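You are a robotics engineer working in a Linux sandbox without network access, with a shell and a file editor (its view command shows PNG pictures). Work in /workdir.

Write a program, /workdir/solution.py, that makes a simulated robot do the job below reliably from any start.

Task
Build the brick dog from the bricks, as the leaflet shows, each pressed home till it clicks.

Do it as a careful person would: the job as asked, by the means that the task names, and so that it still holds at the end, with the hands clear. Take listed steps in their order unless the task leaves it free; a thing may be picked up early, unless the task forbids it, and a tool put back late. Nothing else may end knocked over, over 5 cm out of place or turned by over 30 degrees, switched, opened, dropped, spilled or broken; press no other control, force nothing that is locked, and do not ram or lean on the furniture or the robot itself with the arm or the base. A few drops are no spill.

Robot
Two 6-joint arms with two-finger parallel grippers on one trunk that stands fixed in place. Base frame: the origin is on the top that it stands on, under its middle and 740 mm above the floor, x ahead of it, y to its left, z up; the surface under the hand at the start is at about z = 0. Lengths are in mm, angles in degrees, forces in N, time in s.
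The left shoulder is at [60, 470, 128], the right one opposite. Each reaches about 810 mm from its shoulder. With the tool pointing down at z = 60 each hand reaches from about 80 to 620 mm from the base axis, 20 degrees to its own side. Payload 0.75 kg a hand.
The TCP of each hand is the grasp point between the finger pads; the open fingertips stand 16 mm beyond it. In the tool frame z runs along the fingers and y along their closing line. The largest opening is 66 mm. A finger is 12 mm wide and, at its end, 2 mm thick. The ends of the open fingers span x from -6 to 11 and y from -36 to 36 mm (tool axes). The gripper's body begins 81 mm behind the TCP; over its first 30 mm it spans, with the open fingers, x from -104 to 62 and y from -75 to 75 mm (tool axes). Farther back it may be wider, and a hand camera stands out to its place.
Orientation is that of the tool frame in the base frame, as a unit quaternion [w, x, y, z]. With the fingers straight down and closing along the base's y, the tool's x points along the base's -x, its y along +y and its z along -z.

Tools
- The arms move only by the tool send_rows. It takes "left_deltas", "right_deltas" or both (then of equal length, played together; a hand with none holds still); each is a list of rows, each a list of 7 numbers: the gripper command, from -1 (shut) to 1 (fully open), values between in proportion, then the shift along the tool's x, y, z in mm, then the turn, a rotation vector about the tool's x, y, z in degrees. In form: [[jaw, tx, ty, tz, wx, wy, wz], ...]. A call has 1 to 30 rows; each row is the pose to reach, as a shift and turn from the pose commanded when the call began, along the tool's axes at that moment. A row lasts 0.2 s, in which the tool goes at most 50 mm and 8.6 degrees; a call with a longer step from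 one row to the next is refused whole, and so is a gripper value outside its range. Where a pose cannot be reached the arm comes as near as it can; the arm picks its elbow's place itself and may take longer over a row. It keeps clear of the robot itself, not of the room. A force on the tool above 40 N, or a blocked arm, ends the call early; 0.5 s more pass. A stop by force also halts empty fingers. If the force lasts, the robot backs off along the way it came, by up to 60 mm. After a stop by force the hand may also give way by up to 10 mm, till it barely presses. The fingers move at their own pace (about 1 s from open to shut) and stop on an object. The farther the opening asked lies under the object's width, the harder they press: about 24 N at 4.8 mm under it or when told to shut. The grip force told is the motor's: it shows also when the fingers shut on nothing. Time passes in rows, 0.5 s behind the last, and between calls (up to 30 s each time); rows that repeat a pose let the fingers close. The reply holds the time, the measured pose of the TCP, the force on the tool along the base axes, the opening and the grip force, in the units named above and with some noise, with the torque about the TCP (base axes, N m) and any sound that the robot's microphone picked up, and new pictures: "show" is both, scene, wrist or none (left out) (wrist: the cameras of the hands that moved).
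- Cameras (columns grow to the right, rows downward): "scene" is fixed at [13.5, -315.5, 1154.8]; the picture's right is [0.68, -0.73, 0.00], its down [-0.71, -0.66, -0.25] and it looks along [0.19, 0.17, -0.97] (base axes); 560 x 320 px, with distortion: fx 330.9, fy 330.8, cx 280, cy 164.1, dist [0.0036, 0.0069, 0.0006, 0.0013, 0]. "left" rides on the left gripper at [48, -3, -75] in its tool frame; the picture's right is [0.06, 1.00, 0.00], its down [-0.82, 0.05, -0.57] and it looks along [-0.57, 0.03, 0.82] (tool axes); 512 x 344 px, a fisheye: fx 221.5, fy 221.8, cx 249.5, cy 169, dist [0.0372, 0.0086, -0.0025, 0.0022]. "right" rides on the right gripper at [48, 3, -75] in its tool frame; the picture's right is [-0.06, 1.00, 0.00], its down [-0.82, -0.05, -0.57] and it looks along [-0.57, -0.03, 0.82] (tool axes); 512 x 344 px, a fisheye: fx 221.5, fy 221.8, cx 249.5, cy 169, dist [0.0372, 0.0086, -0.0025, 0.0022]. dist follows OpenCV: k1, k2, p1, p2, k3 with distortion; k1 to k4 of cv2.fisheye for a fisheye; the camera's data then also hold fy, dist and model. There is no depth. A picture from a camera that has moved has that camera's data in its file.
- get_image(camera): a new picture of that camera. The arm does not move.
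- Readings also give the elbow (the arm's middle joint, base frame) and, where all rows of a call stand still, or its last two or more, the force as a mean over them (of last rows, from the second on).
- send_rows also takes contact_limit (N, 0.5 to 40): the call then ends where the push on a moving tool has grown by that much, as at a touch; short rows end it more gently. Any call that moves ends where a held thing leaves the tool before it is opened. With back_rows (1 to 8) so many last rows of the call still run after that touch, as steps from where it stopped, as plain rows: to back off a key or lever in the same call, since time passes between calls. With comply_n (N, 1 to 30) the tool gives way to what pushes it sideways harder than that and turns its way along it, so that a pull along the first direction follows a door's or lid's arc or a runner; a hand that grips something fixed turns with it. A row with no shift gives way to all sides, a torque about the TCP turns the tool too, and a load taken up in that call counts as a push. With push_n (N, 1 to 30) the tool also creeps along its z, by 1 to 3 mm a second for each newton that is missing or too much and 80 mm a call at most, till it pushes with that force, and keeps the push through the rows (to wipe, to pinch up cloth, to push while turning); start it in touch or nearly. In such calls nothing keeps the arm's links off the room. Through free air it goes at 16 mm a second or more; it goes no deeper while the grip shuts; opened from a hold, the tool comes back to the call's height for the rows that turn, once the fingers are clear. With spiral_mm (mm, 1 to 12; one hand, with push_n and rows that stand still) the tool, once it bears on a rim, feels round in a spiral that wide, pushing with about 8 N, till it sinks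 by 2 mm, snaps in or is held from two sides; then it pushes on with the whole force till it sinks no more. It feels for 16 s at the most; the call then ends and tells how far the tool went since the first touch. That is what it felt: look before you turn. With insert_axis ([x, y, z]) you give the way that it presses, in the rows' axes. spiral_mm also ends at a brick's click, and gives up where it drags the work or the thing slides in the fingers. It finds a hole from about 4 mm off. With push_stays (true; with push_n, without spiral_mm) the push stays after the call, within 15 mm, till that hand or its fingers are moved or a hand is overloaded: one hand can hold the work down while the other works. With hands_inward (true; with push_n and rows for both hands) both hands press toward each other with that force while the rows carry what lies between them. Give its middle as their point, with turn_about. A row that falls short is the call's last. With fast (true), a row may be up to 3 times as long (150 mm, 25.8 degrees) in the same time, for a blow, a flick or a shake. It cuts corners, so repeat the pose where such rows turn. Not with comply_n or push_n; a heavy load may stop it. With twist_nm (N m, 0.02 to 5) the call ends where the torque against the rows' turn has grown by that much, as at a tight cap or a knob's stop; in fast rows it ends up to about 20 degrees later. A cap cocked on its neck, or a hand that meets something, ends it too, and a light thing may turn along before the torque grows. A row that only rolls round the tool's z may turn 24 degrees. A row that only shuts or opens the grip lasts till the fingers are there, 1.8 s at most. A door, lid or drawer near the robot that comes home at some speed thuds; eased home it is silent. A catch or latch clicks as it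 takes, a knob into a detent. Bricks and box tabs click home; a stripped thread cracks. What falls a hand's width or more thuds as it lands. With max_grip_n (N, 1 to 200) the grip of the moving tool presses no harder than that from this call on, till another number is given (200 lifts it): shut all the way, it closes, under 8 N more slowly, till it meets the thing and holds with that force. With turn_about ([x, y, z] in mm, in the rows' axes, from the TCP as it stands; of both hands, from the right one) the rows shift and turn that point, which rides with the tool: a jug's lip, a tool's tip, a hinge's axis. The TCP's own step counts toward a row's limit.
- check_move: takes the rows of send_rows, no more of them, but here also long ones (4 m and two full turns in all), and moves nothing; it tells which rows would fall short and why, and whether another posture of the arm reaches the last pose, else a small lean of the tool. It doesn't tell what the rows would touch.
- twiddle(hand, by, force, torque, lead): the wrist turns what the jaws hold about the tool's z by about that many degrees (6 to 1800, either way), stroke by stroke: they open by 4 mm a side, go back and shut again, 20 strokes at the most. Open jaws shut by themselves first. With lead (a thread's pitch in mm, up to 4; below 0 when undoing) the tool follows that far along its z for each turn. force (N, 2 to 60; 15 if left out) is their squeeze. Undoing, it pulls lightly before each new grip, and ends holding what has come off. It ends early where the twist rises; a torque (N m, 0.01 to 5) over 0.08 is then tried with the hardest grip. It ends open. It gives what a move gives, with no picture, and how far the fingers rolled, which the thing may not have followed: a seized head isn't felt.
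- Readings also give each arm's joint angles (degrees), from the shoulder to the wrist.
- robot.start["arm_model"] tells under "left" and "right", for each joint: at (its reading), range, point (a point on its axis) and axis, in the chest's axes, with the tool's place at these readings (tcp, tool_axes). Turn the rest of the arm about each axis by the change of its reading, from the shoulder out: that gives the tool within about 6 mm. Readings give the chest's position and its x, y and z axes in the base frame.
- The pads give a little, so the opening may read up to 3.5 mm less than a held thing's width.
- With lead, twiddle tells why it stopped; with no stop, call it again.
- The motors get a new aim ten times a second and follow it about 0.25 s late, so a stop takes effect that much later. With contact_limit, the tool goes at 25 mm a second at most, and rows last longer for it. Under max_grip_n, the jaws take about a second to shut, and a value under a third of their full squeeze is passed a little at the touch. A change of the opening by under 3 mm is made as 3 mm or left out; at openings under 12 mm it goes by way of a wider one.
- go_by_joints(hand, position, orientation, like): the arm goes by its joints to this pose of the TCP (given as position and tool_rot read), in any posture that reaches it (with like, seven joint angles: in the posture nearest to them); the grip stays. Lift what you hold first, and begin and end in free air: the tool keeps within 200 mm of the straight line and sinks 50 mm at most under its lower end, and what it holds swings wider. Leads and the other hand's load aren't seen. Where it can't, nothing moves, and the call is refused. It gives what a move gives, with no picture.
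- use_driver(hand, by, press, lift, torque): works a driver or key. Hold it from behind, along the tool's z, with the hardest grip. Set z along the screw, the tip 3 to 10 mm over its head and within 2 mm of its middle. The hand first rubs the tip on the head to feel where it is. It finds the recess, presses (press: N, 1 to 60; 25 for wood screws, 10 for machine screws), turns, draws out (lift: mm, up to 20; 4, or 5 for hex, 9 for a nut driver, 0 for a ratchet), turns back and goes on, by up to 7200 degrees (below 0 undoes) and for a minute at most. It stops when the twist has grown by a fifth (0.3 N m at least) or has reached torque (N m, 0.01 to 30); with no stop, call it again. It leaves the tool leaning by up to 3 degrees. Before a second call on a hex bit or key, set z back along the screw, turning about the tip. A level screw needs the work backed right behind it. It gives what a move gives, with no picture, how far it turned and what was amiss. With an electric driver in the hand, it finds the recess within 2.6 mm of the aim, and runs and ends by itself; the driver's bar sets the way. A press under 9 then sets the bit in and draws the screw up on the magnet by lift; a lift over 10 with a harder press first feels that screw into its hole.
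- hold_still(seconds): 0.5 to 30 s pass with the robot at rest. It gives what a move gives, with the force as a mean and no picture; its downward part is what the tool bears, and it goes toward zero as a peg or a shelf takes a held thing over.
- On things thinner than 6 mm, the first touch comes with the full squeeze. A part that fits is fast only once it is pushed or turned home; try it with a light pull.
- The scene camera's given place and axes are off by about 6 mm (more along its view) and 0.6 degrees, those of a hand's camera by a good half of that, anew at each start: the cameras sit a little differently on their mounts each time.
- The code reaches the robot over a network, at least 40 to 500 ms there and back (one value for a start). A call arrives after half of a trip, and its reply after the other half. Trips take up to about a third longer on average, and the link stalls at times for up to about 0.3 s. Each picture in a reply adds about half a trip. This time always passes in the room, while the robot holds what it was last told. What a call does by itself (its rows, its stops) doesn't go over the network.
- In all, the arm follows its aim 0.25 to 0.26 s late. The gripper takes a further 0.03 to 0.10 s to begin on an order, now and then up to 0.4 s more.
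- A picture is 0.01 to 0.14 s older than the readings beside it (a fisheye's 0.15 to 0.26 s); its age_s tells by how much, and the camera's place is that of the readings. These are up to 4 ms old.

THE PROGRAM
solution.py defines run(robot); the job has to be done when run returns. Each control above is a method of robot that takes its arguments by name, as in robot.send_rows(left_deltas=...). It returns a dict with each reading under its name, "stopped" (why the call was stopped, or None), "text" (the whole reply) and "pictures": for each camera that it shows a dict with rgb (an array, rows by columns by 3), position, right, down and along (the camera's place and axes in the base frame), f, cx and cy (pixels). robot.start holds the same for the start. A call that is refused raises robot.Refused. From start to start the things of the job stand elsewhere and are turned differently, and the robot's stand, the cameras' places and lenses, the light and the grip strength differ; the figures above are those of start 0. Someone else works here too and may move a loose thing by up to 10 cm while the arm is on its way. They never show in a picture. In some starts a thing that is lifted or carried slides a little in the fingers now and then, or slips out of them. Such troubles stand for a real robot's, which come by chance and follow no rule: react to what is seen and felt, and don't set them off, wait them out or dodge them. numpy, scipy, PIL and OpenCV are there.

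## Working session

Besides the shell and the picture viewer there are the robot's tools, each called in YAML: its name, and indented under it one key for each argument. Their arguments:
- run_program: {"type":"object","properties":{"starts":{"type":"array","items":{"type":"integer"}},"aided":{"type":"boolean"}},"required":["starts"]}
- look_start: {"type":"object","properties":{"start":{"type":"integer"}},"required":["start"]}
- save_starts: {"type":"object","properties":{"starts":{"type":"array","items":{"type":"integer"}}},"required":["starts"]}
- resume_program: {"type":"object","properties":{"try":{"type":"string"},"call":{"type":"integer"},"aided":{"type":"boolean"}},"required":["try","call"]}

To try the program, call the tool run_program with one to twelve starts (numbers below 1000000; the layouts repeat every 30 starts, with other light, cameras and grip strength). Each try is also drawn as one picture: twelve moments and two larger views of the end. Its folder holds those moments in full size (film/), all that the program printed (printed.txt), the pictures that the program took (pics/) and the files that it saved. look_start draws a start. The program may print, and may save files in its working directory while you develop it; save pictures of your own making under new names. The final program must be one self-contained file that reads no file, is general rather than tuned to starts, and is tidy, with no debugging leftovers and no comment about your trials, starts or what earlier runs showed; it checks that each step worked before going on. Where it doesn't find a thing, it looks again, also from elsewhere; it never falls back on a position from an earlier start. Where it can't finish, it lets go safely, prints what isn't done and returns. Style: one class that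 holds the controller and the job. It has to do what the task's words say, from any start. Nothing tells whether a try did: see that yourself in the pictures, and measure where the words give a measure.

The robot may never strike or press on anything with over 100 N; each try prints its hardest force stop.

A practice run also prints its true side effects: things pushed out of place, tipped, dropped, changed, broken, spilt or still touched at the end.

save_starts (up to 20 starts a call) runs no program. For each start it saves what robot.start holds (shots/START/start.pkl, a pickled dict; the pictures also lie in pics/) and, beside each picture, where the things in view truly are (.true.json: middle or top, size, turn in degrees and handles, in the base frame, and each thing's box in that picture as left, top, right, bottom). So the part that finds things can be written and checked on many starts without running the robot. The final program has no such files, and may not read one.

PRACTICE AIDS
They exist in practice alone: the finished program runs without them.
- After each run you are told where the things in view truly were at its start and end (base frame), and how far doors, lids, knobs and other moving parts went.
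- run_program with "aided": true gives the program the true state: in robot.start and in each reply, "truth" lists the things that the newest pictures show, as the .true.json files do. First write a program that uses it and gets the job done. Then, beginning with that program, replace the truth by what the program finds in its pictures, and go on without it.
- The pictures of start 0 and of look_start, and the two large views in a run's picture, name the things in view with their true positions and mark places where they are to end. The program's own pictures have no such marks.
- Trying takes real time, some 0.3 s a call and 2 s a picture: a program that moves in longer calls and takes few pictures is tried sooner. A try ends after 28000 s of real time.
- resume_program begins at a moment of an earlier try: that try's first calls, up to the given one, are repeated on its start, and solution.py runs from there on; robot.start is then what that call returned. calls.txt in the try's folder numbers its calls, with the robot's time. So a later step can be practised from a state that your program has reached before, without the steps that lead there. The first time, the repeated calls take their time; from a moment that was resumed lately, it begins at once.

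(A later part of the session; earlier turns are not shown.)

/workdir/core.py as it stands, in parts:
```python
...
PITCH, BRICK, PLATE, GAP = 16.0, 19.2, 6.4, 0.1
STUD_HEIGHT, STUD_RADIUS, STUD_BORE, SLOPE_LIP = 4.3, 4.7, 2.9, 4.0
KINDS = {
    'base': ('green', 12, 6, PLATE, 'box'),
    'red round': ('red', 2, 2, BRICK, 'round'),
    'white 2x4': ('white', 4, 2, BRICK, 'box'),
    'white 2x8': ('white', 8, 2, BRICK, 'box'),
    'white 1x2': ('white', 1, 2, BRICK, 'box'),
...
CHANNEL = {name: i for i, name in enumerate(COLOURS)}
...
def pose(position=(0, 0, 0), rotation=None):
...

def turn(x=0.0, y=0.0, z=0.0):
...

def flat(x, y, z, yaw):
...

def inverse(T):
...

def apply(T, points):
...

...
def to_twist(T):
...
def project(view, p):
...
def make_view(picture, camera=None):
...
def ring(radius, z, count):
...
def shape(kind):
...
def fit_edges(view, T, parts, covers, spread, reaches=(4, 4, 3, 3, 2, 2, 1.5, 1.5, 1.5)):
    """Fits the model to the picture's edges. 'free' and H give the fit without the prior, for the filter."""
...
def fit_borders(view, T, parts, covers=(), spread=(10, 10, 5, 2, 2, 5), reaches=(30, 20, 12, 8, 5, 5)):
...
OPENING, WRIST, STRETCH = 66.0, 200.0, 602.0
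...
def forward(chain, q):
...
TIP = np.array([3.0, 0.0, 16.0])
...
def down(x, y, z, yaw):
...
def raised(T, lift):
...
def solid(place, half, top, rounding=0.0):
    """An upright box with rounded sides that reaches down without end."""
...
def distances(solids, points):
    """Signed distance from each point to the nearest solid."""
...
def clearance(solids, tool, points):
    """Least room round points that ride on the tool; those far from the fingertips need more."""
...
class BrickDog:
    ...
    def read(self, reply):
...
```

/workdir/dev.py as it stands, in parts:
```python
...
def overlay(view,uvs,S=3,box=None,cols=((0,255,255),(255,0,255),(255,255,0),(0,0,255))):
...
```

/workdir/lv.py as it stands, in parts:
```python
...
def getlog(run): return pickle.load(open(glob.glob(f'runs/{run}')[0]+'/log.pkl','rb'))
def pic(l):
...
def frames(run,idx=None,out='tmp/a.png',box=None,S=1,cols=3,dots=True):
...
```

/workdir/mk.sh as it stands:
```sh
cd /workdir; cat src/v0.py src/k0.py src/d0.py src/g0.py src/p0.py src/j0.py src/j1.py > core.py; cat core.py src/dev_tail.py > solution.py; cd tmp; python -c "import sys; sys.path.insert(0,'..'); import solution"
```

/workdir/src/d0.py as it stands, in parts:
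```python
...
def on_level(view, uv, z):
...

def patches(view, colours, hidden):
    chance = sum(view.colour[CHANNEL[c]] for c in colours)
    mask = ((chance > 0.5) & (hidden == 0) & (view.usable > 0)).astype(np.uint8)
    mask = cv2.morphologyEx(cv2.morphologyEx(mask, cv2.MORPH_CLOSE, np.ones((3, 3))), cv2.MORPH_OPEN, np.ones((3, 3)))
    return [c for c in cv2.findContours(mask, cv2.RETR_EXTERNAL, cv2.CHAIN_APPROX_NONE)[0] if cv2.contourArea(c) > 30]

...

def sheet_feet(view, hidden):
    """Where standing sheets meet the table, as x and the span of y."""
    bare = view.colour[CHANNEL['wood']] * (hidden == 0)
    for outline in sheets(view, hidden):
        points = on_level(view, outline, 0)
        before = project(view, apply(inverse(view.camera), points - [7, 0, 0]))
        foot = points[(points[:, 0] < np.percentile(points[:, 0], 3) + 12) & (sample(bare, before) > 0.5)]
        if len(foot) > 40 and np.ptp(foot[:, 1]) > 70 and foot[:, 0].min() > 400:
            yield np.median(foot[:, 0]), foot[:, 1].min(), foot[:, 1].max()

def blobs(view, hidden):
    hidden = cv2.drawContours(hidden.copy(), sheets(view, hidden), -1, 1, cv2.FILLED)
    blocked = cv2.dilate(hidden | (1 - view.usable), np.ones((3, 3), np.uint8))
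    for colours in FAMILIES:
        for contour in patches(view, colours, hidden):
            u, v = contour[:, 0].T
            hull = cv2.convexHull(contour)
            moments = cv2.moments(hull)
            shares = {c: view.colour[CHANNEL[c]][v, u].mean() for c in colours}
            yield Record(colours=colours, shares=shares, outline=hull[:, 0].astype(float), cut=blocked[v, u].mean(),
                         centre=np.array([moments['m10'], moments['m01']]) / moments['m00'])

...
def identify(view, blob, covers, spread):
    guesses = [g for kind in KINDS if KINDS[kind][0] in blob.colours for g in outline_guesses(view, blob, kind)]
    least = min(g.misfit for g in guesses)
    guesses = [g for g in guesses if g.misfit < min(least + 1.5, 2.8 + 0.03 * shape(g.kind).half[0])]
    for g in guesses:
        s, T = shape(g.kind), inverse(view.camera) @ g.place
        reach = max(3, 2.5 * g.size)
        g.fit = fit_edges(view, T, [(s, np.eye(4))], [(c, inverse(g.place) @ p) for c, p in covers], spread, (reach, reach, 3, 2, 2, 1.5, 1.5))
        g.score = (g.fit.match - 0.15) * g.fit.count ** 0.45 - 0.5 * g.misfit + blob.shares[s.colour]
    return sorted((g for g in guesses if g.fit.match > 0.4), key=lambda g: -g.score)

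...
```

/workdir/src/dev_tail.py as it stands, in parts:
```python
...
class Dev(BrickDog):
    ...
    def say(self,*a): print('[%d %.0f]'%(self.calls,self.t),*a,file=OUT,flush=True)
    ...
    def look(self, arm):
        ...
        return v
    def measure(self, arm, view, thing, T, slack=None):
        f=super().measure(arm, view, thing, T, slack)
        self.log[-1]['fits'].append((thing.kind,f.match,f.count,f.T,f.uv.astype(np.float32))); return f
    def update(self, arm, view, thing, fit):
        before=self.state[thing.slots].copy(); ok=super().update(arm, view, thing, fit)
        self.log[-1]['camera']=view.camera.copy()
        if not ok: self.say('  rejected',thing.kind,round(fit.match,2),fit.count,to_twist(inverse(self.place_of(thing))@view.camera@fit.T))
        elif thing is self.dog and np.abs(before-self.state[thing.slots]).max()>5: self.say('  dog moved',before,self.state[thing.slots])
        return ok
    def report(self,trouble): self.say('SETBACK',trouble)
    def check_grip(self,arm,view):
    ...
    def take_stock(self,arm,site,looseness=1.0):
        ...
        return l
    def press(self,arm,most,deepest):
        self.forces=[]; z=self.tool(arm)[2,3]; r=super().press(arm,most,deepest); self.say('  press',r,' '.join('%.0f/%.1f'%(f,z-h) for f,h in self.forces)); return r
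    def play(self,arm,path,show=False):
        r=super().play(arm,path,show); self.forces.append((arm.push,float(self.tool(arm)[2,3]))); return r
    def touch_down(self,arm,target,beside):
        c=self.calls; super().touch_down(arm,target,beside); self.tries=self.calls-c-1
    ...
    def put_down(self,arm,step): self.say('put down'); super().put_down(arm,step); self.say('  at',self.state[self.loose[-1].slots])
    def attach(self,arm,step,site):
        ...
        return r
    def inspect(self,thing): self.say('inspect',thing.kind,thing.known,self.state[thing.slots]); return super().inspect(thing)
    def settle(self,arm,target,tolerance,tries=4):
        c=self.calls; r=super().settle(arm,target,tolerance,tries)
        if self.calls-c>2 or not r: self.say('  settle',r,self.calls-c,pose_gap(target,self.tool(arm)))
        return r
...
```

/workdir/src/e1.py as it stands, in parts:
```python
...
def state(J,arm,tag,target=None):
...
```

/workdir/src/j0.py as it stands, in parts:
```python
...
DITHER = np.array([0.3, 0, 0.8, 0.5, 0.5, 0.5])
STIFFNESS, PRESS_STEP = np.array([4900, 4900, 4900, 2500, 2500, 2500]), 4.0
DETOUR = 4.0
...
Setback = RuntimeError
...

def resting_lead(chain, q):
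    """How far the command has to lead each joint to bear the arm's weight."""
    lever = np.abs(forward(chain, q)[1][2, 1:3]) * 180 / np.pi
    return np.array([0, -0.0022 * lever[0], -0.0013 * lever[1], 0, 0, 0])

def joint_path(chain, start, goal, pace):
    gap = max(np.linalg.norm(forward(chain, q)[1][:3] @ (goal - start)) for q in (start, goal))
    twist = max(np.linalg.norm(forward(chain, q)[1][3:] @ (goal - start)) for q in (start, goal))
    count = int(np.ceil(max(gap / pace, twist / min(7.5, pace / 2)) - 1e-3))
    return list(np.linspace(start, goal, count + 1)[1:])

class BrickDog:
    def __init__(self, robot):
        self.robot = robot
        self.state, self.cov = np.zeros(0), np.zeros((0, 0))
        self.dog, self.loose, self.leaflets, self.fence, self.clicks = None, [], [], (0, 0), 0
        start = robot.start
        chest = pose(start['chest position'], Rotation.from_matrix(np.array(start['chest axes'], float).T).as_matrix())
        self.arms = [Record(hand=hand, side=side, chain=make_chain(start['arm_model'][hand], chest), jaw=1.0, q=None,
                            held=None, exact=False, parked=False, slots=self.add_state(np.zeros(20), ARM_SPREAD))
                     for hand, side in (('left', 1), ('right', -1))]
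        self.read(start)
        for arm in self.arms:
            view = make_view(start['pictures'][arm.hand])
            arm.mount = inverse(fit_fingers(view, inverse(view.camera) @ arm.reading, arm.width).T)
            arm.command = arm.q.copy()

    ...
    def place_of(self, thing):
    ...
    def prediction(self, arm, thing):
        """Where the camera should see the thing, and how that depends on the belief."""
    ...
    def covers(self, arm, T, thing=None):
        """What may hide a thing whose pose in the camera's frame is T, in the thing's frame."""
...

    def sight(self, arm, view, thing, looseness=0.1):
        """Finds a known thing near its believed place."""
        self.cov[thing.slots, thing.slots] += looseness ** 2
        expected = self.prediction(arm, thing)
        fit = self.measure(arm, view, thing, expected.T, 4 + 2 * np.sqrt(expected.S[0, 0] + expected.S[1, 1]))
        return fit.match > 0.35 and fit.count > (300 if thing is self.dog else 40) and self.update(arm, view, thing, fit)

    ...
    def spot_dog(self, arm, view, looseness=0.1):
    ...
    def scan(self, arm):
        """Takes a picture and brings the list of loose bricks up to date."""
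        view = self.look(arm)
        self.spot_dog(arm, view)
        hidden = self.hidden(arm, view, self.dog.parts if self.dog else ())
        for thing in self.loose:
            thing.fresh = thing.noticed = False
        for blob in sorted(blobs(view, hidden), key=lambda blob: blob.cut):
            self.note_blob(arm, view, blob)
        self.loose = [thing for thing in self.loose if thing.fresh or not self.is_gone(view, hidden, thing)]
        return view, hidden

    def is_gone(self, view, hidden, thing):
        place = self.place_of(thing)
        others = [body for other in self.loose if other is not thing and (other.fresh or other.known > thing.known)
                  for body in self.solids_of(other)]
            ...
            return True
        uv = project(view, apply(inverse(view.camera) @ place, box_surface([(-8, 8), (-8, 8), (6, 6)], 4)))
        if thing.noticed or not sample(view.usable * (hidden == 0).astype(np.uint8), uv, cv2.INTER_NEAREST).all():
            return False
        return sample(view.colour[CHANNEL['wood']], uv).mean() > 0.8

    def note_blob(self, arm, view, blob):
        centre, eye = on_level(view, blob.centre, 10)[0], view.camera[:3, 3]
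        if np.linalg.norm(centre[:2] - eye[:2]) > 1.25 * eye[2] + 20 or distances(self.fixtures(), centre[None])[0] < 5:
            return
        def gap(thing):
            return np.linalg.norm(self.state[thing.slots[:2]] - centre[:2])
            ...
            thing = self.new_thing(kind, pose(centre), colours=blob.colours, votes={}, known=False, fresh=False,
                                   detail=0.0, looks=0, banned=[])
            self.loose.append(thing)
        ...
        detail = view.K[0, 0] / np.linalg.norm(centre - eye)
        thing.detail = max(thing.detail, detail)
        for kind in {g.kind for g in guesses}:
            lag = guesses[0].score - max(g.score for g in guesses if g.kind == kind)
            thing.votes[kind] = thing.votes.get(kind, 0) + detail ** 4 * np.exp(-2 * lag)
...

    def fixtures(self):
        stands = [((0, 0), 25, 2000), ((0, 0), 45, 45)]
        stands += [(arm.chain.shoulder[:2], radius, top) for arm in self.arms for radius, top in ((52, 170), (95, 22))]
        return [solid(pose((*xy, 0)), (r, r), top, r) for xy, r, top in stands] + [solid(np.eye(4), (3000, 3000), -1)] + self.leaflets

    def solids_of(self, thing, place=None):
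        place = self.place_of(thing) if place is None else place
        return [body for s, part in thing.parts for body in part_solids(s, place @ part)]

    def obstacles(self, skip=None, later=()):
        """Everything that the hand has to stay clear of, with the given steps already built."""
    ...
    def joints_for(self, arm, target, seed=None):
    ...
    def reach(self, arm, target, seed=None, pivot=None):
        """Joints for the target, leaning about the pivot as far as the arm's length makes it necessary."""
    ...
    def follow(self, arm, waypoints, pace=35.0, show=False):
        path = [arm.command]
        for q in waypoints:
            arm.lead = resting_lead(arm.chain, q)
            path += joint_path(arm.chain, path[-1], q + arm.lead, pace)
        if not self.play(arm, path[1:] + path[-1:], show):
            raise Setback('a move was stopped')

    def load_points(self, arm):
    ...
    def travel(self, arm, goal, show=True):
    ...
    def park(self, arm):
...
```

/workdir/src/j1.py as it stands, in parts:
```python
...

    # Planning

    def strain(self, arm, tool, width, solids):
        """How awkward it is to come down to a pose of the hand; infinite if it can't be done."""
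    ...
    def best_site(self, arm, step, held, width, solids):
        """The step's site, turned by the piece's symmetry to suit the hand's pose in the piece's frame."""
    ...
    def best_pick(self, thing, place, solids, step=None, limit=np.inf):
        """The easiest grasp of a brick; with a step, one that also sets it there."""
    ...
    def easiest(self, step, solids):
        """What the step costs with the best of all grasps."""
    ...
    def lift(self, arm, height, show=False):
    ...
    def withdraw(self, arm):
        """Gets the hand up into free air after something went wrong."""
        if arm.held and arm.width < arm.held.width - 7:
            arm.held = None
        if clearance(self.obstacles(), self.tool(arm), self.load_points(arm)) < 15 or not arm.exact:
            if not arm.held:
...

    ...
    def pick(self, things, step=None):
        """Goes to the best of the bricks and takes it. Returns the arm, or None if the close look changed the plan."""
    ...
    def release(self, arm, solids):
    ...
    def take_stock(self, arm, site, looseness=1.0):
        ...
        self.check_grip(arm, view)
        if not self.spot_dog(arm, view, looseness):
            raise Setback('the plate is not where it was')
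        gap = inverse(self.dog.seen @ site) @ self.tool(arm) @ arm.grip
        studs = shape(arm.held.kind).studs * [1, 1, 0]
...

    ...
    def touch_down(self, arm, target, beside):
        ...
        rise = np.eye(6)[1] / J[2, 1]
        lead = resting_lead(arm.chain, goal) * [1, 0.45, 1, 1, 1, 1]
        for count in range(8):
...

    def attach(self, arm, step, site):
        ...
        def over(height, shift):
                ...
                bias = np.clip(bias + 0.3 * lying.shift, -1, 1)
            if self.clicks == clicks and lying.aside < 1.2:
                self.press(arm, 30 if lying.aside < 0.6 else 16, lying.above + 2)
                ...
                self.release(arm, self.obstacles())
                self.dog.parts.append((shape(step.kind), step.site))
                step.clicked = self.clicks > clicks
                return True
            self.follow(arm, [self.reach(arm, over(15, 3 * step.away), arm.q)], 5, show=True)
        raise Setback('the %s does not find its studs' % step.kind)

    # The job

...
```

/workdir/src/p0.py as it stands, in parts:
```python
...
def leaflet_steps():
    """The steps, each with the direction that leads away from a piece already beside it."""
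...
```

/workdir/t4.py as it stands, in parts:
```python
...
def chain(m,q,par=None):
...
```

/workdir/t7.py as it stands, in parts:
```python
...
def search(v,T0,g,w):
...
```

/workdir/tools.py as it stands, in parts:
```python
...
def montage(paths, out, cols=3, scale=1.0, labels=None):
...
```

```bash
cd /workdir && cut -c1-170 $(ls -d runs/* | tail -1)/dev.txt | head -130
```

```text
[26 58] plan white 2x4 [ 173.92 -272.48   27.54] right cost 0.0/0.0 yaw 180 z [ 0.  0. -1.]
[34 78]   grip 0.68 371 [ 0.87 -0.04 -1.3   0.03 -0.38  0.19]
[41 95]   lying aside 1.15 above 4.78 [ 0.88  0.67  4.78  0.17 -0.15 -0.12] F 3.1 n 3 m 0.66 0.70
[46 100]   press False 6/1.2 12/1.5 16/1.6 19/2.1 0/1.9
[47 100]   lying aside 0.28 above 2.87 [ 0.26  0.    2.87 -0.08 -0.02 -0.1 ] F 0.5 n 3 m 0.67 0.69
[58 110]   press True 2/0.0 8/0.0 10/0.1 13/0.1 16/0.2 18/0.3 21/0.4 24/0.5 27/0.6 26/3.2 -0/2.8
[59 110]   lying aside 0.27 above 0.01 [ 0.21 -0.11  0.01 -0.41 -0.25 -0.1 ] F -0.3 n 3 m 0.69 0.69
[61 113] DONE 0 white 2x4 True right
[61 113] plan white 2x4 [ 412.8  -169.97   78.57] right cost 0.0/0.0 yaw 180 z [ 0.  0. -1.]
[79 162]   lying aside 0.77 above 4.90 [-0.74  0.05  4.9  -0.   -0.09  0.17] F 2.1 n 6 m 0.69 0.67
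[85 167]   press False 5/0.9 6/1.9 15/2.0 16/2.1 18/2.3 1/2.1
[86 167]   lying aside 0.39 above 2.62 [ 0.27 -0.14  2.62 -0.11 -0.45 -0.24] F 0.7 n 6 m 0.69 0.67
[95 175]   press True 6/0.0 7/0.0 10/0.1 13/0.1 18/0.2 20/0.3 22/0.5 24/3.2 -2/2.9
[96 175]   lying aside 0.36 above -0.20 [ 0.24 -0.13 -0.2  -0.11 -0.32 -0.25] F -2.0 n 6 m 0.67 0.68
[98 179] DONE 1 white 2x4 True right
[98 179] plan red round [ 238.93 -579.73  -33.95] right cost 0.0/0.0 yaw 180 z [ 0.  0. -1.]
[114 221]   lying aside 1.54 above 4.99 [ 1.22 -0.92  4.99 -0.13 -0.22  0.04] F 1.9 n 4 m 0.69 0.69
[115 223]   lying aside 1.71 above 5.28 [-1.31  0.97  5.28  0.95  1.35 -0.41] F -6.4 n 4 m 0.69 0.70
[121 241]   lying aside 3.68 above 5.43 [ 3.04 -1.94  5.43 -0.18 -0.14 -0.37] F 1.5 n 5 m 0.69 0.68
[122 243]   lying aside 2.55 above 8.11 [-1.94  1.6   8.11  0.77  0.82  0.16] F -5.8 n 5 m 0.70 0.67
[125 251]   lying aside 0.18 above 5.44 [ 0.09 -0.15  5.44 -0.14 -0.05  0.04] F 0.2 n 2 m 0.70 0.69
[133 259]   press True 4/0.1 5/2.1 8/3.1 14/3.4 13/6.1 17/6.2 24/6.3 -2/5.8
[134 259]   lying aside 0.36 above -0.58 [ 0.34 -0.1  -0.58  0.28  0.41 -0.01] F -1.8 n 2 m 0.66 0.65
[136 262] DONE 2 red round True right
[136 262] plan orange 2x2 [ 292.45 -421.06  -39.81] right cost 0.0/0.0 yaw -90 z [ 0.  0. -1.]
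[149 293]   lying aside 0.57 above 4.74 [ 0.51 -0.18  4.74  0.79 -0.22  0.14] F 1.7 n 2 m 0.63 0.67
[156 300]   press True 5/0.6 8/0.7 9/1.0 12/1.3 12/3.1 16/4.0 1/3.8
[157 300]   lying aside 0.34 above -0.28 [ 0.14  0.3  -0.28 -0.04 -0.41 -0.07] F 0.7 n 2 m 0.67 0.68
[159 303] DONE 3 orange 2x2 True right
[159 303] plan orange 2x2 [ 304.13 -643.69    2.79] right cost 0.3/0.0 yaw -90 z [ 0.  0. -1.]
[171 337]   lying aside 0.96 above 4.20 [-0.48  0.82  4.2   0.27 -0.07 -0.03] F 1.7 n 1 m 0.68 0.65
[176 341]   press True 6/1.4 8/1.7 13/2.2 12/4.8 -3/4.6
[177 341]   lying aside 0.30 above -0.43 [ 0.15  0.23 -0.43 -0.05 -0.48 -0.12] F -2.6 n 1 m 0.68 0.64
[179 345] DONE 4 orange 2x2 True right
[179 345] inspect white 2x4 True [ 417.05 -292.63   58.76]
[180 348] inspect black slope True [ 334.44   49.49 -132.46]
[182 355] inspect white 1x2 False [222.55 385.83   0.  ]
[183 359] inspect white 1x2 False [290.53 390.55   0.  ]
[184 361] inspect white 1x2 False [375.53 386.48   0.  ]
[185 363] inspect white 1x2 False [458.44 386.69   0.  ]
[186 364] inspect black 2x3 True [159.46 131.79  52.29]
[187 368] inspect white 1x2 False [302.39 129.99   0.  ]
[188 370] inspect white 1x2 False [ 175.49 -888.59    0.  ]
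[188 370] inspect white 1x2 False [  70.8  -878.86    0.  ]
[188 370] inspect white 1x2 False [380.12 482.22   0.  ]
[189 375] inspect white 1x2 False [297.75 493.44   0.  ]
[190 377] inspect white 1x2 False [466.   492.12   0.  ]
[191 380] inspect black slope True [508.66 140.78 -88.37]
[193 387] inspect white 1x2 False [694.6  141.14   0.  ]
[195 390] inspect white 1x2 False [298.09 606.4    0.  ]
[196 396] inspect white 1x2 False [ 128.39 -879.52    0.  ]
[196 396] inspect black slope True [214.19 499.47 -90.43]
[197 398] inspect white 1x2 False [162.32 503.21   0.  ]
[220 455] plan white 2x8 [  94.99 -116.03   18.75] right cost 0.0/0.0 yaw 180 z [ 0.  0. -1.]
[235 492]   lying aside 0.32 above 4.07 [ 0.26  0.06  4.07  0.06  0.06 -0.1 ] F 2.0 n 3 m 0.68 0.65
[244 501]   press True 6/0.3 9/1.0 14/1.3 20/1.3 21/1.4 22/1.4 21/4.0 27/4.4 -1/4.1
[245 501]   lying aside 0.16 above 0.12 [ 0.15  0.05  0.12 -0.02 -0.19 -0.01] F -0.8 n 3 m 0.67 0.65
[247 504] DONE 5 white 2x8 True right
[247 504] plan orange 2x3 [323.6  -63.89  39.85] right cost 0.0/0.0 yaw 180 z [ 0.  0. -1.]
[254 523]   settle True 3 [ 0.27 -0.79 -0.37 -0.1   0.12 -0.02]
[256 526]   grip 0.67 299 [-1.39 -0.12 -0.41 -0.02 -0.64 -0.04]
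[263 544]   lying aside 0.60 above 5.59 [ 0.58  0.12  5.59 -0.18  0.07  0.03] F 1.8 n 3 m 0.73 0.66
[268 548]   press False 2/1.9 8/2.0 13/2.4 16/3.6 -0/3.5
[269 548]   lying aside 0.32 above 1.59 [ 0.32  0.04  1.59 -0.12  0.15  0.02] F -0.5 n 3 m 0.74 0.67
[276 555]   press True 0/-0.0 5/0.1 9/0.1 14/0.2 14/0.9 17/1.9 -2/1.7
[277 555]   lying aside 0.35 above 0.05 [0.25 0.15 0.05 0.05 0.08 0.2 ] F -2.4 n 3 m 0.73 0.68
[279 558] DONE 6 orange 2x3 True right
[279 558] plan black 2x3 [159.14 131.24  52.23] right cost 1.9/1.8 yaw 180 z [ 0.28  0.   -0.96]
[283 568] SETBACK the black 2x3 is not under the fingers
[283 568] plan black 2x3 [159.09 131.21  52.13] right cost 1.9/1.8 yaw 180 z [ 0.28  0.   -0.96]
[287 576] SETBACK the black 2x3 is not under the fingers
[287 576] plan black 2x3 [159.12 131.17  52.09] right cost 1.9/1.8 yaw 180 z [ 0.28  0.   -0.96]
[291 583] SETBACK the black 2x3 is not under the fingers
[291 583] plan black 2x3 [159.13 131.17  52.08] right cost 1.9/1.8 yaw 180 z [ 0.28  0.   -0.96]
[295 591] SETBACK the black 2x3 is not under the fingers
[295 591] plan black 2x3 [159.13 131.13  52.09] right cost 1.9/1.8 yaw 180 z [ 0.28  0.   -0.96]
[299 598] SETBACK the black 2x3 is not under the fingers
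[301 602] plan black 2x3 [159.15 131.15  52.08] right cost 1.9/1.8 yaw 180 z [ 0.28  0.   -0.96]
[305 609] SETBACK the black 2x3 is not under the fingers
[307 613] plan black 2x3 [159.15 131.17  52.05] right cost 1.9/1.8 yaw 180 z [ 0.28  0.   -0.96]
[311 620] SETBACK the black 2x3 is not under the fingers
[311 620] plan black 2x3 [159.14 131.15  52.04] right cost 1.9/1.8 yaw 180 z [ 0.28  0.   -0.96]
[315 628] SETBACK the black 2x3 is not under the fingers
[315 628] plan black 2x3 [159.15 131.15  52.04] right cost 1.9/1.8 yaw 180 z [ 0.28  0.   -0.96]
[319 636] SETBACK the black 2x3 is not under the fingers
[321 639] plan black 2x3 [158.   129.71  52.05] right cost 1.9/1.8 yaw 180 z [ 0.28  0.   -0.96]
[325 646] SETBACK the black 2x3 is not under the fingers
[325 646] plan black 2x3 [158.21 130.07  52.13] right cost 1.9/1.8 yaw 180 z [ 0.28  0.   -0.96]
[329 654] SETBACK the black 2x3 is not under the fingers
[329 654] plan black 2x3 [158.21 130.07  52.11] right cost 1.9/1.8 yaw 180 z [ 0.28  0.   -0.96]
[333 662] SETBACK the black 2x3 is not under the fingers
[333 662] plan black 2x3 [158.21 130.05  52.11] right cost 1.9/1.8 yaw 180 z [ 0.28  0.   -0.96]
[334 663]   rejected black 2x3 0.73 300 [0.03 0.57 5.33 0.23 0.27 0.04]
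[334 663] inspect white 1x2 False [ 239.52 -195.37    0.  ]
[335 667] inspect white 1x2 False [ 237.24 -279.29    0.  ]
[336 670] inspect white 1x2 False [ 239.52 -195.37    0.  ]
[337 676] inspect white 1x2 False [ 237.24 -279.29    0.  ]
[338 678] inspect black 2x3 False [158.47 130.    52.11]
[340 687] plan black 2x3 [159.34 130.56  51.99] right cost 1.9/1.8 yaw 180 z [ 0.28  0.   -0.96]
[346 703] SETBACK the black 2x3 is not under the fingers
[346 703] plan black 2x3 [158.99 130.62  51.96] right cost 1.9/1.8 yaw 180 z [ 0.28  0.   -0.96]
[350 711] SETBACK the black 2x3 is not under the fingers
[350 711] Traceback (most recent call last):
  File "solution.py", line 1434, in run
    try: J.build()
         ~~~~~~~^^
  File "solution.py", line 1359, in build
    raise Setback('the %s is not on' % step.kind)
RuntimeError: the black 2x3 is not on
```

```bash
cd /workdir
python - <<'EOF'
from lv import *
L=getlog('021_start0')['log']
idx=[i for i,l in enumerate(L) if 280<=l['call']<=283 or l['call']==334]+[2,3,4,5]
for i in idx: print(i,L[i]['call'],L[i]['who'],[(f[0],round(f[1],2),f[2]) for f in L[i]['fits']])
frames('021_start0',idx,box=(0,0,512,260),cols=4,dots=True)
EOF
```

```text
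125 280 ['advance', 'pick', 'scan'] [('base', 0.0, 0), ('black 2x3', 0.72, 301), ('orange slope', 0.62, 209)]
126 281 ['advance', 'pick', 'scan'] [('base', 0.0, 0), ('black 2x3', 0.75, 301)]
127 283 ['build', 'advance', 'pick'] [('black 2x3', 0.31, 294)]
161 334 ['advance', 'pick', 'scan'] [('base', 0.0, 0), ('black 2x3', 0.73, 300), ('black 2x3', 0.21, 301)]
2 8 ['build', 'survey', 'scan'] [('base', 0.44, 1952), ('white 2x4', 0.55, 393), ('white 2x4', 0.54, 426), ('black slope', 0.45, 209), ('orange 2x3', 0.53, 341), ('orange slope', 0.63, 209), ('orange 2x2', 0.61, 252)]
3 9 ['build', 'survey', 'scan'] [('base', 0.41, 1802), ('white 2x4', 0.59, 402), ('white 2x8', 0.6, 781), ('orange 2x3', 0.58, 342), ('orange 2x2', 0.59, 254)]
4 10 ['build', 'survey', 'scan'] [('base', 0.46, 1537), ('white 1x2', 0.53, 160), ('white 2x4', 0.6, 427), ('white 2x4', 0.58, 426), ('white 2x8', 0.69, 764), ('orange 2x2', 0.59, 226), ('blue plate', 0.44, 318)]
5 11 ['build', 'survey', 'scan'] [('base', 0.47, 1786), ('white 2x4', 0.6, 428), ('white 2x4', 0.5, 400), ('orange 2x2', 0.61, 252), ('blue plate', 0.44, 315)]
```

View /workdir/tmp/a.png

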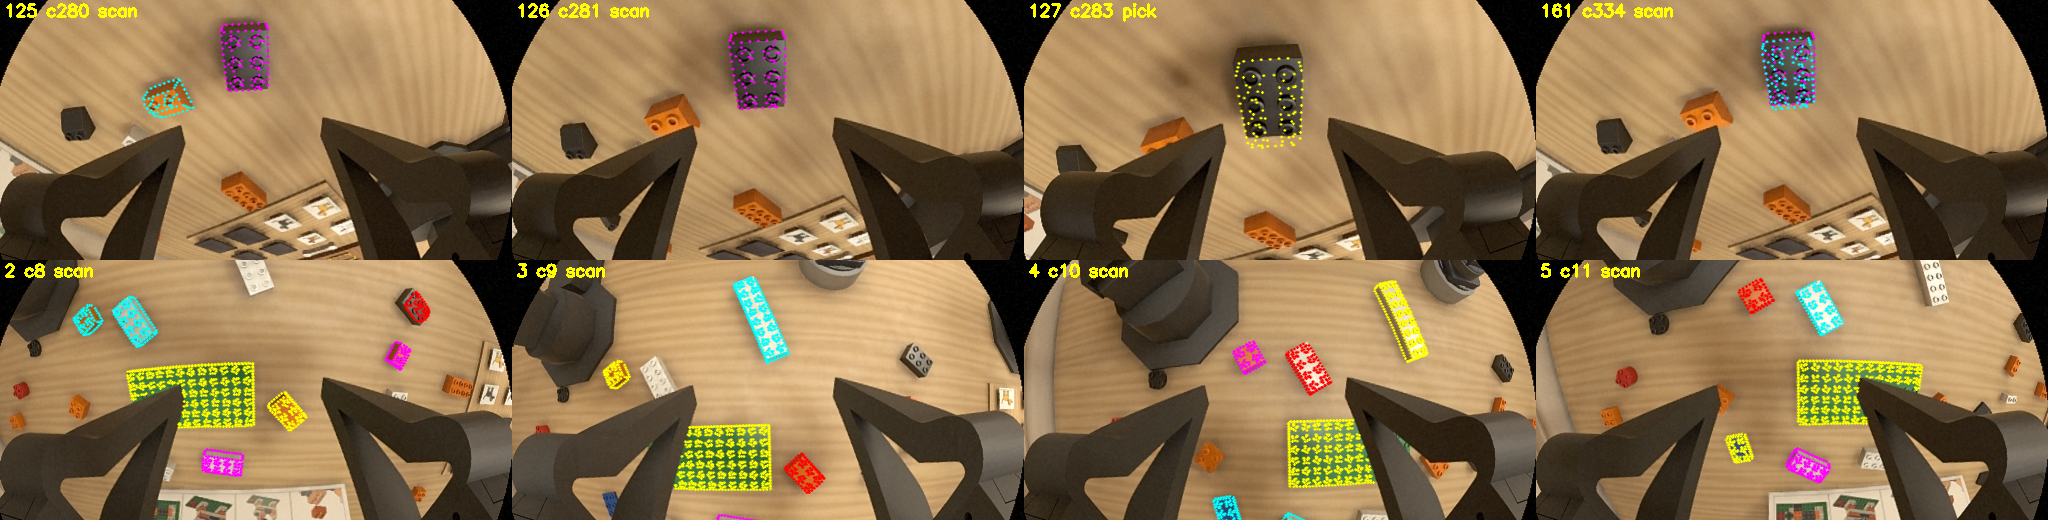

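```bash
cd /workdir && python - <<'EOF'
from lv import *
exec(open('core.py').read())
L=getlog('021_start0')['log']; ims=[]
for i in (4,11,16,3):
    l=L[i]; v=make_view(pic(l),l['camera']); U=[]
    for c in ((60,-470),(60,470)):
      for r,z in ((100,0),(100,20),(62,20)):
        p=ring(r,z,8)[0]+[*c,0]; U.append(np.vstack([np.linspace(a,b,12) for a,b in zip(p,np.roll(p,1,0))]))
    U+= [ring(45,0,50)[0],ring(45,45,50)[0]]
    ims.append(overlay(v,[project(v,apply(inverse(v.camera),u)) for u in U],2,(0,0,512,170)))
montage(ims,'tmp/a.png',2)
EOF
```

```text
(no output)
```

View /workdir/tmp/a.png

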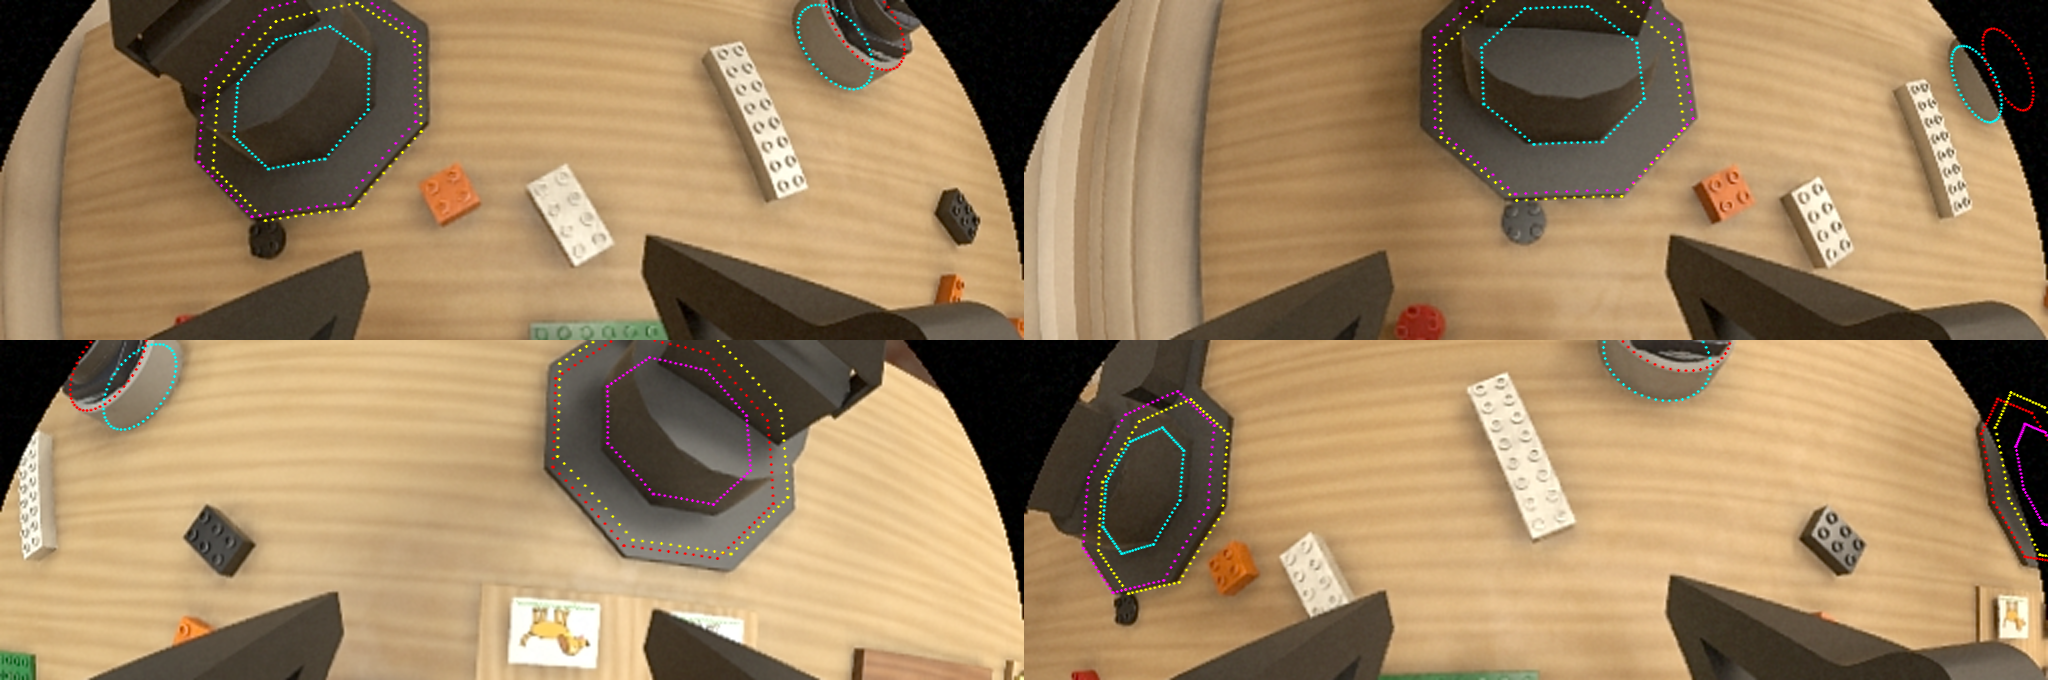

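```bash
cd /workdir && python - <<'EOF'
s=open('src/d0.py').read()
a=s.index('def patches'); b=s.index('def sheet_feet')
s=s[:a]+'''def patches(view, colours, hidden, widest=None):
    """Outlines of what has one of the colours; with widest (px), without the parts that are wider than that."""
    chance = sum(view.colour[CHANNEL[c]] for c in colours)
    mask = cv2.morphologyEx((chance > 0.5).astype(np.uint8), cv2.MORPH_CLOSE, np.ones((3, 3)))
    mask &= view.usable & (hidden == 0)
    if widest:
        core = cv2.distanceTransform(np.pad(mask, 1, mode='edge'), cv2.DIST_L2, 5)[1:-1, 1:-1] > widest / 2
        mask &= cv2.distanceTransform(1 - core.astype(np.uint8), cv2.DIST_L2, 5) > widest * 0.54 + 1
    mask = cv2.morphologyEx(mask, cv2.MORPH_OPEN, np.ones((3, 3)))
    return [c for c in cv2.findContours(mask, cv2.RETR_EXTERNAL, cv2.CHAIN_APPROX_NONE)[0] if cv2.contourArea(c) > 30]

def sheets(view, hidden):
    """Outlines of white things that are larger than any brick."""
    return [c for c in patches(view, ('white',), hidden) if np.ptp(on_level(view, c, 0), axis=0).max() > 190]

'''+s[b:]
s=s.replace("for contour in patches(view, colours, hidden):","for contour in patches(view, colours, hidden, 70 * view.K[0, 0] / (view.camera[2, 3] - BRICK)):")
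s=s.replace('''    least = min(g.misfit for g in guesses)
''','''    blob.misfits = {g.kind: g.misfit for g in sorted(guesses, key=lambda g: -g.misfit)}
    least = min(blob.misfits.values())
''')
open('src/d0.py','w').write(s)

s=open('src/j0.py').read()
a=s.index('    def measure'); b=s.index('    def sight')
s=s[:a]+'''    def measure(self, arm, view, thing, T, slack=None):
        """Fits the thing from the pose T in the camera's frame; with slack (mm), also from where its colours lie."""
        upright = np.sqrt(np.diag(self.prediction(arm, thing).S)[2:5]) + [0.7, 0.4, 0.4]
        starts = [T]
        if slack is not None:
            starts.append(fit_borders(view, T, thing.parts, self.covers(arm, T, thing), (slack, slack, *upright, slack)).T)
        fits = [fit_edges(view, start, thing.parts, self.covers(arm, start, thing), (5, 5, *upright, 5)) for start in starts]
        return max(fits, key=lambda fit: fit.match)

'''+s[b:]
s=s.replace("""        if thing.noticed or not sample""","""        if thing.noticed or not is_below(view, place[:3, 3]) or not sample""")
s=s.replace("""        if np.linalg.norm(centre[:2] - eye[:2]) > 1.25 * eye[2] + 20 or distances(self.fixtures(), centre[None])[0] < 5:
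            return
""","""        if not is_below(view, centre) or distances(self.fixtures(), centre[None])[0] < 3:
            return
""")
s=s.replace("detail=0.0, looks=0, banned=[])","detail=0.0, looks=0, banned=[], misfits={})")
s=s.replace("""        thing.detail = max(thing.detail, detail)
""","""        thing.detail = max(thing.detail, detail)
        thing.misfits = {kind: min(misfit, thing.misfits.get(kind, np.inf)) for kind, misfit in blob.misfits.items()}
""")
a=s.index('    def fixtures'); b=s.index('    def solids_of')
s=s[:a]+'''    def fixtures(self):
        solids = [solid(np.eye(4), (3000, 3000), -1), solid(np.eye(4), (27, 27), 2000, 27), solid(np.eye(4), (48, 48), 50, 48)]
        for arm in self.arms:
            solids += [solid(flat(*arm.chain.shoulder[:2], 0, yaw), (100, 41), 15) for yaw in (0, 45, 90, 135)]
            solids += [solid(flat(*arm.chain.shoulder[:2], 0, 0), (r, r), top, r) for r, top in ((66, 70), (52, 170))]
        return solids + self.leaflets

'''+s[b:]
a=s.index('def resting_lead'); b=s.index('def joint_path')
s=s[:a]+'''def resting_lead(chain, q, rising=0):
    """How far the command has to lead the joints to bear the arm's weight, and the shoulder's friction on the way up or down."""
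    lever = np.abs(forward(chain, q)[1][2, 1:3]) * 180 / np.pi
    return np.array([0, -0.0022 * lever[0] * (1 + 0.55 * rising), -0.0013 * lever[1], 0, 0, 0])

'''+s[b:]
s=s.replace("""        for q in waypoints:
            arm.lead = resting_lead(arm.chain, q)
            path += joint_path(arm.chain, path[-1], q + arm.lead, pace)
""","""        for last, q in zip([arm.q] + waypoints, waypoints):
            path += joint_path(arm.chain, path[-1], q + resting_lead(arm.chain, q, np.sign(last[1] - q[1])), pace)
        arm.lead = resting_lead(arm.chain, waypoints[-1], -1)
""")
open('src/j0.py','w').write(s)
s=open('src/d0.py').read()
s=s.replace("def patches(",'''def is_below(view, point):
    eye = view.camera[:3, 3]
    return np.linalg.norm(point[:2] - eye[:2]) < 1.25 * eye[2] + 20

def patches(''')
open('src/d0.py','w').write(s)

s=open('src/j1.py').read()
a=s.index('    def inspect'); b=s.index('    # Planning')
s=s[:a]+'''    def look_at(self, centre, heights, twist=0, arms=None):
        """Takes a hand over a point of the table and scans from there. Returns the arm."""
        solids = self.obstacles()
        arms = arms or sorted(self.arms, key=lambda arm: np.linalg.norm(centre - arm.chain.shoulder))
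        for arm, height, offset in product(arms, heights, (0, 45, -45, 90, -90, 135, -135, 180)):
            bearing = np.degrees(np.arctan2(*(centre - arm.chain.shoulder)[1::-1]))
            try:
                q = self.reach(arm, down(*centre[:2], height, bearing + offset + twist) @ pose((-10, 0, 0)), pivot=centre)
                if clearance(solids, self.tool(arm, q), self.load_points(arm)) > 12:
                    self.travel(arm, q)
                    self.scan(arm)
                    return arm
            except Setback:
                self.withdraw(arm)

    def find(self, kind, count=1):
        """Loose bricks of a kind. Looks closer, and then everywhere again, as long as there are too few."""
        def promise(thing):
            distance = np.linalg.norm(self.state[thing.slots[:2]] - self.state[self.dog.slots[:2]])
            return -thing.misfits.get(kind, 3.5) - 2.5 * thing.looks - distance / 300 - 3 * thing.known * thing.detail ** 2
        for least in (-6, -9, -11):
            for _ in range(15):
                found = [thing for thing in self.loose if thing.known and thing.kind == kind]
                if len(found) >= count:
                    return found
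                doubtful = max((thing for thing in self.loose if KINDS[kind][0] in thing.colours
                                and not (thing.known and thing.kind == kind)), key=promise, default=None)
                if doubtful is None or promise(doubtful) < least:
                    break
                doubtful.looks += 1
                self.look_at(self.place_of(doubtful)[:3, 3], (105, 140, 180, 230), 100 * (doubtful.looks - 1))
            if least > -11:
                self.survey()
        raise Setback('the %s is not to be found' % kind)

    def find_dog(self, arms=None):
        self.dog_seen = False
        for twist in (0, 120, 240) if self.dog else ():
            if not self.dog_seen:
                self.look_at(self.place_of(self.dog)[:3, 3], (230, 260), twist, arms)
        if not self.dog_seen:
            self.survey()
        if not self.dog_seen:
            raise Setback('the plate is not to be found')

'''+s[b:]
s=s.replace("""        if not self.spot_dog(arm, view, looseness):
            raise""","""        if not self.spot_dog(arm, view, looseness):
            self.dog_seen = False
            raise""")
a=s.index('    def press('); b=s.index('    def touch_down')
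s=s[:a]+'''    def press(self, arm, above, most):
        """Pushes straight down on a brick that stands so far above its seat, harder step by step, then eases off.
        Ends at the click, at a force, where the brick only sits on top of the studs, or where the fingers slide."""
        start, clicks = self.tool(arm), self.clicks
        for _ in range(20):
            depth = start[2, 3] - self.tool(arm)[2, 3]
            goal = self.joints_for(arm, raised(start, -depth), arm.q)
            if self.clicks > clicks or goal is None or depth > above + 2 or arm.push > (most if above - depth < 3.4 else 16):
                break
            torque = -forward(arm.chain, arm.q)[1][2] * 180 / np.pi * PRESS_STEP
            if not self.play(arm, [arm.command + torque / STIFFNESS + 0.5 * (goal - arm.q)]):
                break
        self.play(arm, joint_path(arm.chain, arm.command, arm.q + resting_lead(arm.chain, arm.q), 8) or [arm.command])

'''+s[b:]
s=s.replace("resting_lead(arm.chain, goal) * [1, 0.45, 1, 1, 1, 1]","resting_lead(arm.chain, goal, -1)")
a=s.index("            if self.clicks == clicks and lying.aside < 1.2"); b=s.index("        raise Setback('the %s does not find")
s=s[:a]+'''            if self.clicks == clicks and lying.aside < 1.3:
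                self.press(arm, lying.above, 29)
                lying = lying if self.clicks > clicks else self.take_stock(arm, site)
            if self.clicks > clicks or (lying.above < 3.4 and lying.aside < 0.8):
                self.dog.parts.append((shape(step.kind), step.site))
                step.clicked = self.clicks > clicks
                self.release(arm, self.obstacles())
                return True
            self.follow(arm, [self.reach(arm, over(15, 3 * step.away), arm.q)], 5, show=True)
'''+s[b:]
s=s.replace("""                self.dog.parts.append((shape(step.kind), step.site))
                step.clicked = self.clicks > clicks
                self.release(arm, self.obstacles())
""","""                solids, step.clicked = self.obstacles(), self.clicks > clicks
                self.dog.parts.append((shape(step.kind), step.site))
                self.release(arm, solids)
""")
a=s.index('    # The job')
s=s[:a]+'''    def standing(self, arm, step):
        """How the piece of a step lies on the dog, or None if it isn't there."""
        view = self.look(arm)
        if not self.spot_dog(arm, view, 1.0):
            self.dog_seen = False
            raise Setback('the plate is not where it was')
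        T = inverse(view.camera) @ self.dog.seen @ step.site
        fits = [fit_edges(view, T @ pose((0, 0, z)), [(shape(step.kind), np.eye(4))], self.covers(arm, T), (2, 2, 3, 2, 2, 2)) for z in (0, 3)]
        fit = max(fits, key=lambda fit: fit.match)
        return lying_of(step, inverse(T) @ fit.T) if fit.match > 0.35 else None

    def press_from_above(self, step):
        """A brick that slid in the fingers before it clicked is pushed home with the fingertips on its studs."""
        studs, solids = shape(step.kind).studs, self.obstacles()
        tools = [down(*studs.mean(0) + [0, 0, STUD_HEIGHT], yaw) @ pose(rotation=turn(y=pitch)) @ pose(-TIP)
                 for pitch in (0, 8, -8, 16, -16) for yaw in (0, 180)]
        def cost(option):
            arm, tool = option
            return self.strain(arm, raised(self.place_of(self.dog) @ step.site @ tool, 3), 6, solids) + 15 * abs(tool[0, 2])
        arm, tool = min(product(self.arms, tools), key=cost)
        self.travel(arm, self.reach(arm, raised(self.place_of(self.dog) @ step.site @ tool, 30)))
        lying = self.standing(arm, step)
        if lying is None or lying.aside > 1.5:
            self.dog.parts.pop()
            raise Setback('the %s has come off again' % step.kind)
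        arm.jaw = 2 * 14 / OPENING - 1
        target, clicks = self.dog.seen @ step.site @ tool, self.clicks
        self.follow(arm, [self.reach(arm, raised(target, 15), arm.q)], 5)
        self.touch_down(arm, raised(target, lying.above), raised(target, lying.above))
        self.press(arm, min(lying.above, 3.3), 38)
        step.clicked = self.clicks > clicks or lying.above < 0.6
        self.lift(arm, 30)
        arm.jaw = 1.0

    # The job

    def make_room(self, step):
        """Moves aside a brick that would be too hard to grasp once the dog beside it has grown. Returns whether it did."""
        for thing in self.loose:
            uses = [later for later in self.steps[step.number + 1:] if thing.known and later.kind == thing.kind]
            place = self.place_of(thing)
            if not uses or thing.looks > 5 or np.linalg.norm((place - self.place_of(self.dog))[:2, 3]) > 200:
                continue
            now, then = (self.best_pick(thing, place, self.obstacles(thing, self.steps[step.number:end]))
                         for end in (step.number, min(step.number + 1, uses[-1].number)))
            if now and (then is None or then.cost > now.cost + 3):
                thing.looks += 2
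                arm = self.pick([thing])
                if arm:
                    self.put_down(arm, uses[-1])
                return True
        return False

    def advance(self, step):
        """Does the next thing that the step needs."""
        arm = next((arm for arm in self.arms if arm.held), None)
        if not self.dog_seen:
            self.find_dog(arm and [arm])
        if len(self.dog.parts) > step.number + 1:
            return self.press_from_above(step)
        if arm is None and not self.make_room(step):
            arm = self.pick(self.find(step.kind), step)
        if arm is None:
            return
        solids = self.obstacles()
        cost, site = self.best_site(arm, step, inverse(arm.grip), arm.held.width, solids)
        if arm.held.kind == step.kind and cost < self.easiest(step, solids) + DETOUR + 1:
            self.attach(arm, step, site)
        else:
            self.put_down(arm, next(later for later in self.steps[step.number:] if later.kind == arm.held.kind))

    def choose_direction(self):
        """The plate is the same either way round: the dog faces the way that is easier to build."""
        totals = []
        for _ in range(2):
            self.state[self.dog.slots[2]] += 180
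            totals.append(sum(min(20, self.easiest(step, self.obstacles(later=self.steps[:step.number]))) for step in self.steps))
        self.state[self.dog.slots[2]] += 180 * (totals[0] < totals[1])

    def build(self):
        self.find_dog()
        self.choose_direction()
        for step in self.steps:
            for _ in range(20):
                try:
                    if not step.clicked:
                        self.advance(step)
                except Setback as trouble:
                    self.report(trouble)
                    for arm in self.arms:
                        self.withdraw(arm)
            if not step.clicked:
                raise Setback('the %s is not on' % step.kind)
        for arm in self.arms:
            self.park(arm)

    def report(self, trouble):
        print('Trying again:', trouble)
'''
a=s.index("        gap = inverse(self.dog.seen @ site)"); b=s.index("    def press(")
s=s[:a]+"        return lying_of(Record(kind=arm.held.kind, site=site), inverse(self.dog.seen @ site) @ self.tool(arm) @ arm.grip)\n\n"+s[b:]
s=s.replace("        if arm.held and arm.width < arm.held.width - 7:\n            arm.held = None\n","        if arm.held and arm.width < arm.held.width - 7:\n            arm.held = None\n")
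open('src/j1.py','w').write(s)
s=open('src/p0.py').read()
s+='''
def lying_of(step, gap):
    """How a piece lies that is off its site by gap: at worst aside, and on average shifted and above."""
    studs = shape(step.kind).studs * [1, 1, 0]
    moved = apply(gap, studs) - studs
    return Record(aside=np.linalg.norm(moved[:, :2], axis=1).max(), shift=step.site[:2, :2] @ moved[:, :2].mean(0),
                  above=moved[:, 2].mean(), gap=gap)
'''
open('src/p0.py','w').write(s)
s=open('src/j0.py').read()
s=s.replace("        start = robot.start\n","        self.steps, self.dog_seen = leaflet_steps(), False\n        start = robot.start\n")
s=s.replace("""        self.spot_dog(arm, view)
        hidden""","""        self.dog_seen |= self.spot_dog(arm, view)
        hidden""")
s=s.replace("4900, 4900, 4900, 2500, 2500, 2500]), 4.0","4900, 4900, 4900, 2500, 2500, 2500]), 5.0")
open('src/j0.py','w').write(s)

s=open('src/dev_tail.py').read()
s=s.replace("def press(self,arm,most,deepest):","def press(self,arm,above,most):").replace("r=super().press(arm,most,deepest)","c=self.clicks; super().press(arm,above,most); r=self.clicks>c")
a=s.index("    def inspect"); b=s.index("    def settle")
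s=s[:a]+'''    def look_at(self,centre,heights,twist=0,arms=None): self.say('look at',centre[:2],heights[0]); return super().look_at(centre,heights,twist,arms)
    def survey(self):
        super().survey(); self.say('SURVEYED',sorted(t.kind for t in self.loose if t.known),'unknown',sum(not t.known for t in self.loose),'leaflets',[(inverse(l.back)[:2,3]-[90,0]).round().tolist()+[round(l.half[1])] for l in self.leaflets])
    def standing(self,arm,step):
        l=super().standing(arm,step); self.say('TOP PRESS standing',l and to_twist(l.gap)); return l
    def is_gone(self,view,hidden,thing):
        g=super().is_gone(view,hidden,thing)
        if g and thing.known: self.say('  gone',thing.kind,self.state[thing.slots],thing.noticed)
        return g
'''+s[b:]
open('src/dev_tail.py','w').write(s)
EOF
grep -n "bool(\|dog_seen" src/j0.py | head; sh mk.sh
cat > dv.py <<'EOF'
import sys,glob,re
run=sys.argv[1]; pat=sys.argv[2] if len(sys.argv)>2 else r'SETBACK|Trace|Error|TOP|reply|look at|put down|gone|moved|rejected|File'
for d in sorted(glob.glob(f'/workdir/runs/{run}*')):
    L=open(d+'/dev.txt').read().split('\n'); n=sum('lying' in l for l in L); done=sum('DONE' in l for l in L)
    print('==',d.split('/')[-1],open(d+'/printed.txt').read().strip()[-60:],'lyings',n)
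    out=[l[:200] for l in L if re.search(pat,l)]; mx=int(sys.argv[3]) if len(sys.argv)>3 else 25
    print('\n'.join(out[:mx])); 
    if len(out)>mx: print('... %d more; last:'%(len(out)-mx),out[-1])
EOF
```

```text
40:        self.steps, self.dog_seen = leaflet_steps(), False
194:        self.dog_seen |= self.spot_dog(arm, view)
264:        things = [thing for thing in self.loose if thing is not skip and thing.detail > 0] + [self.dog] * bool(self.dog)
```

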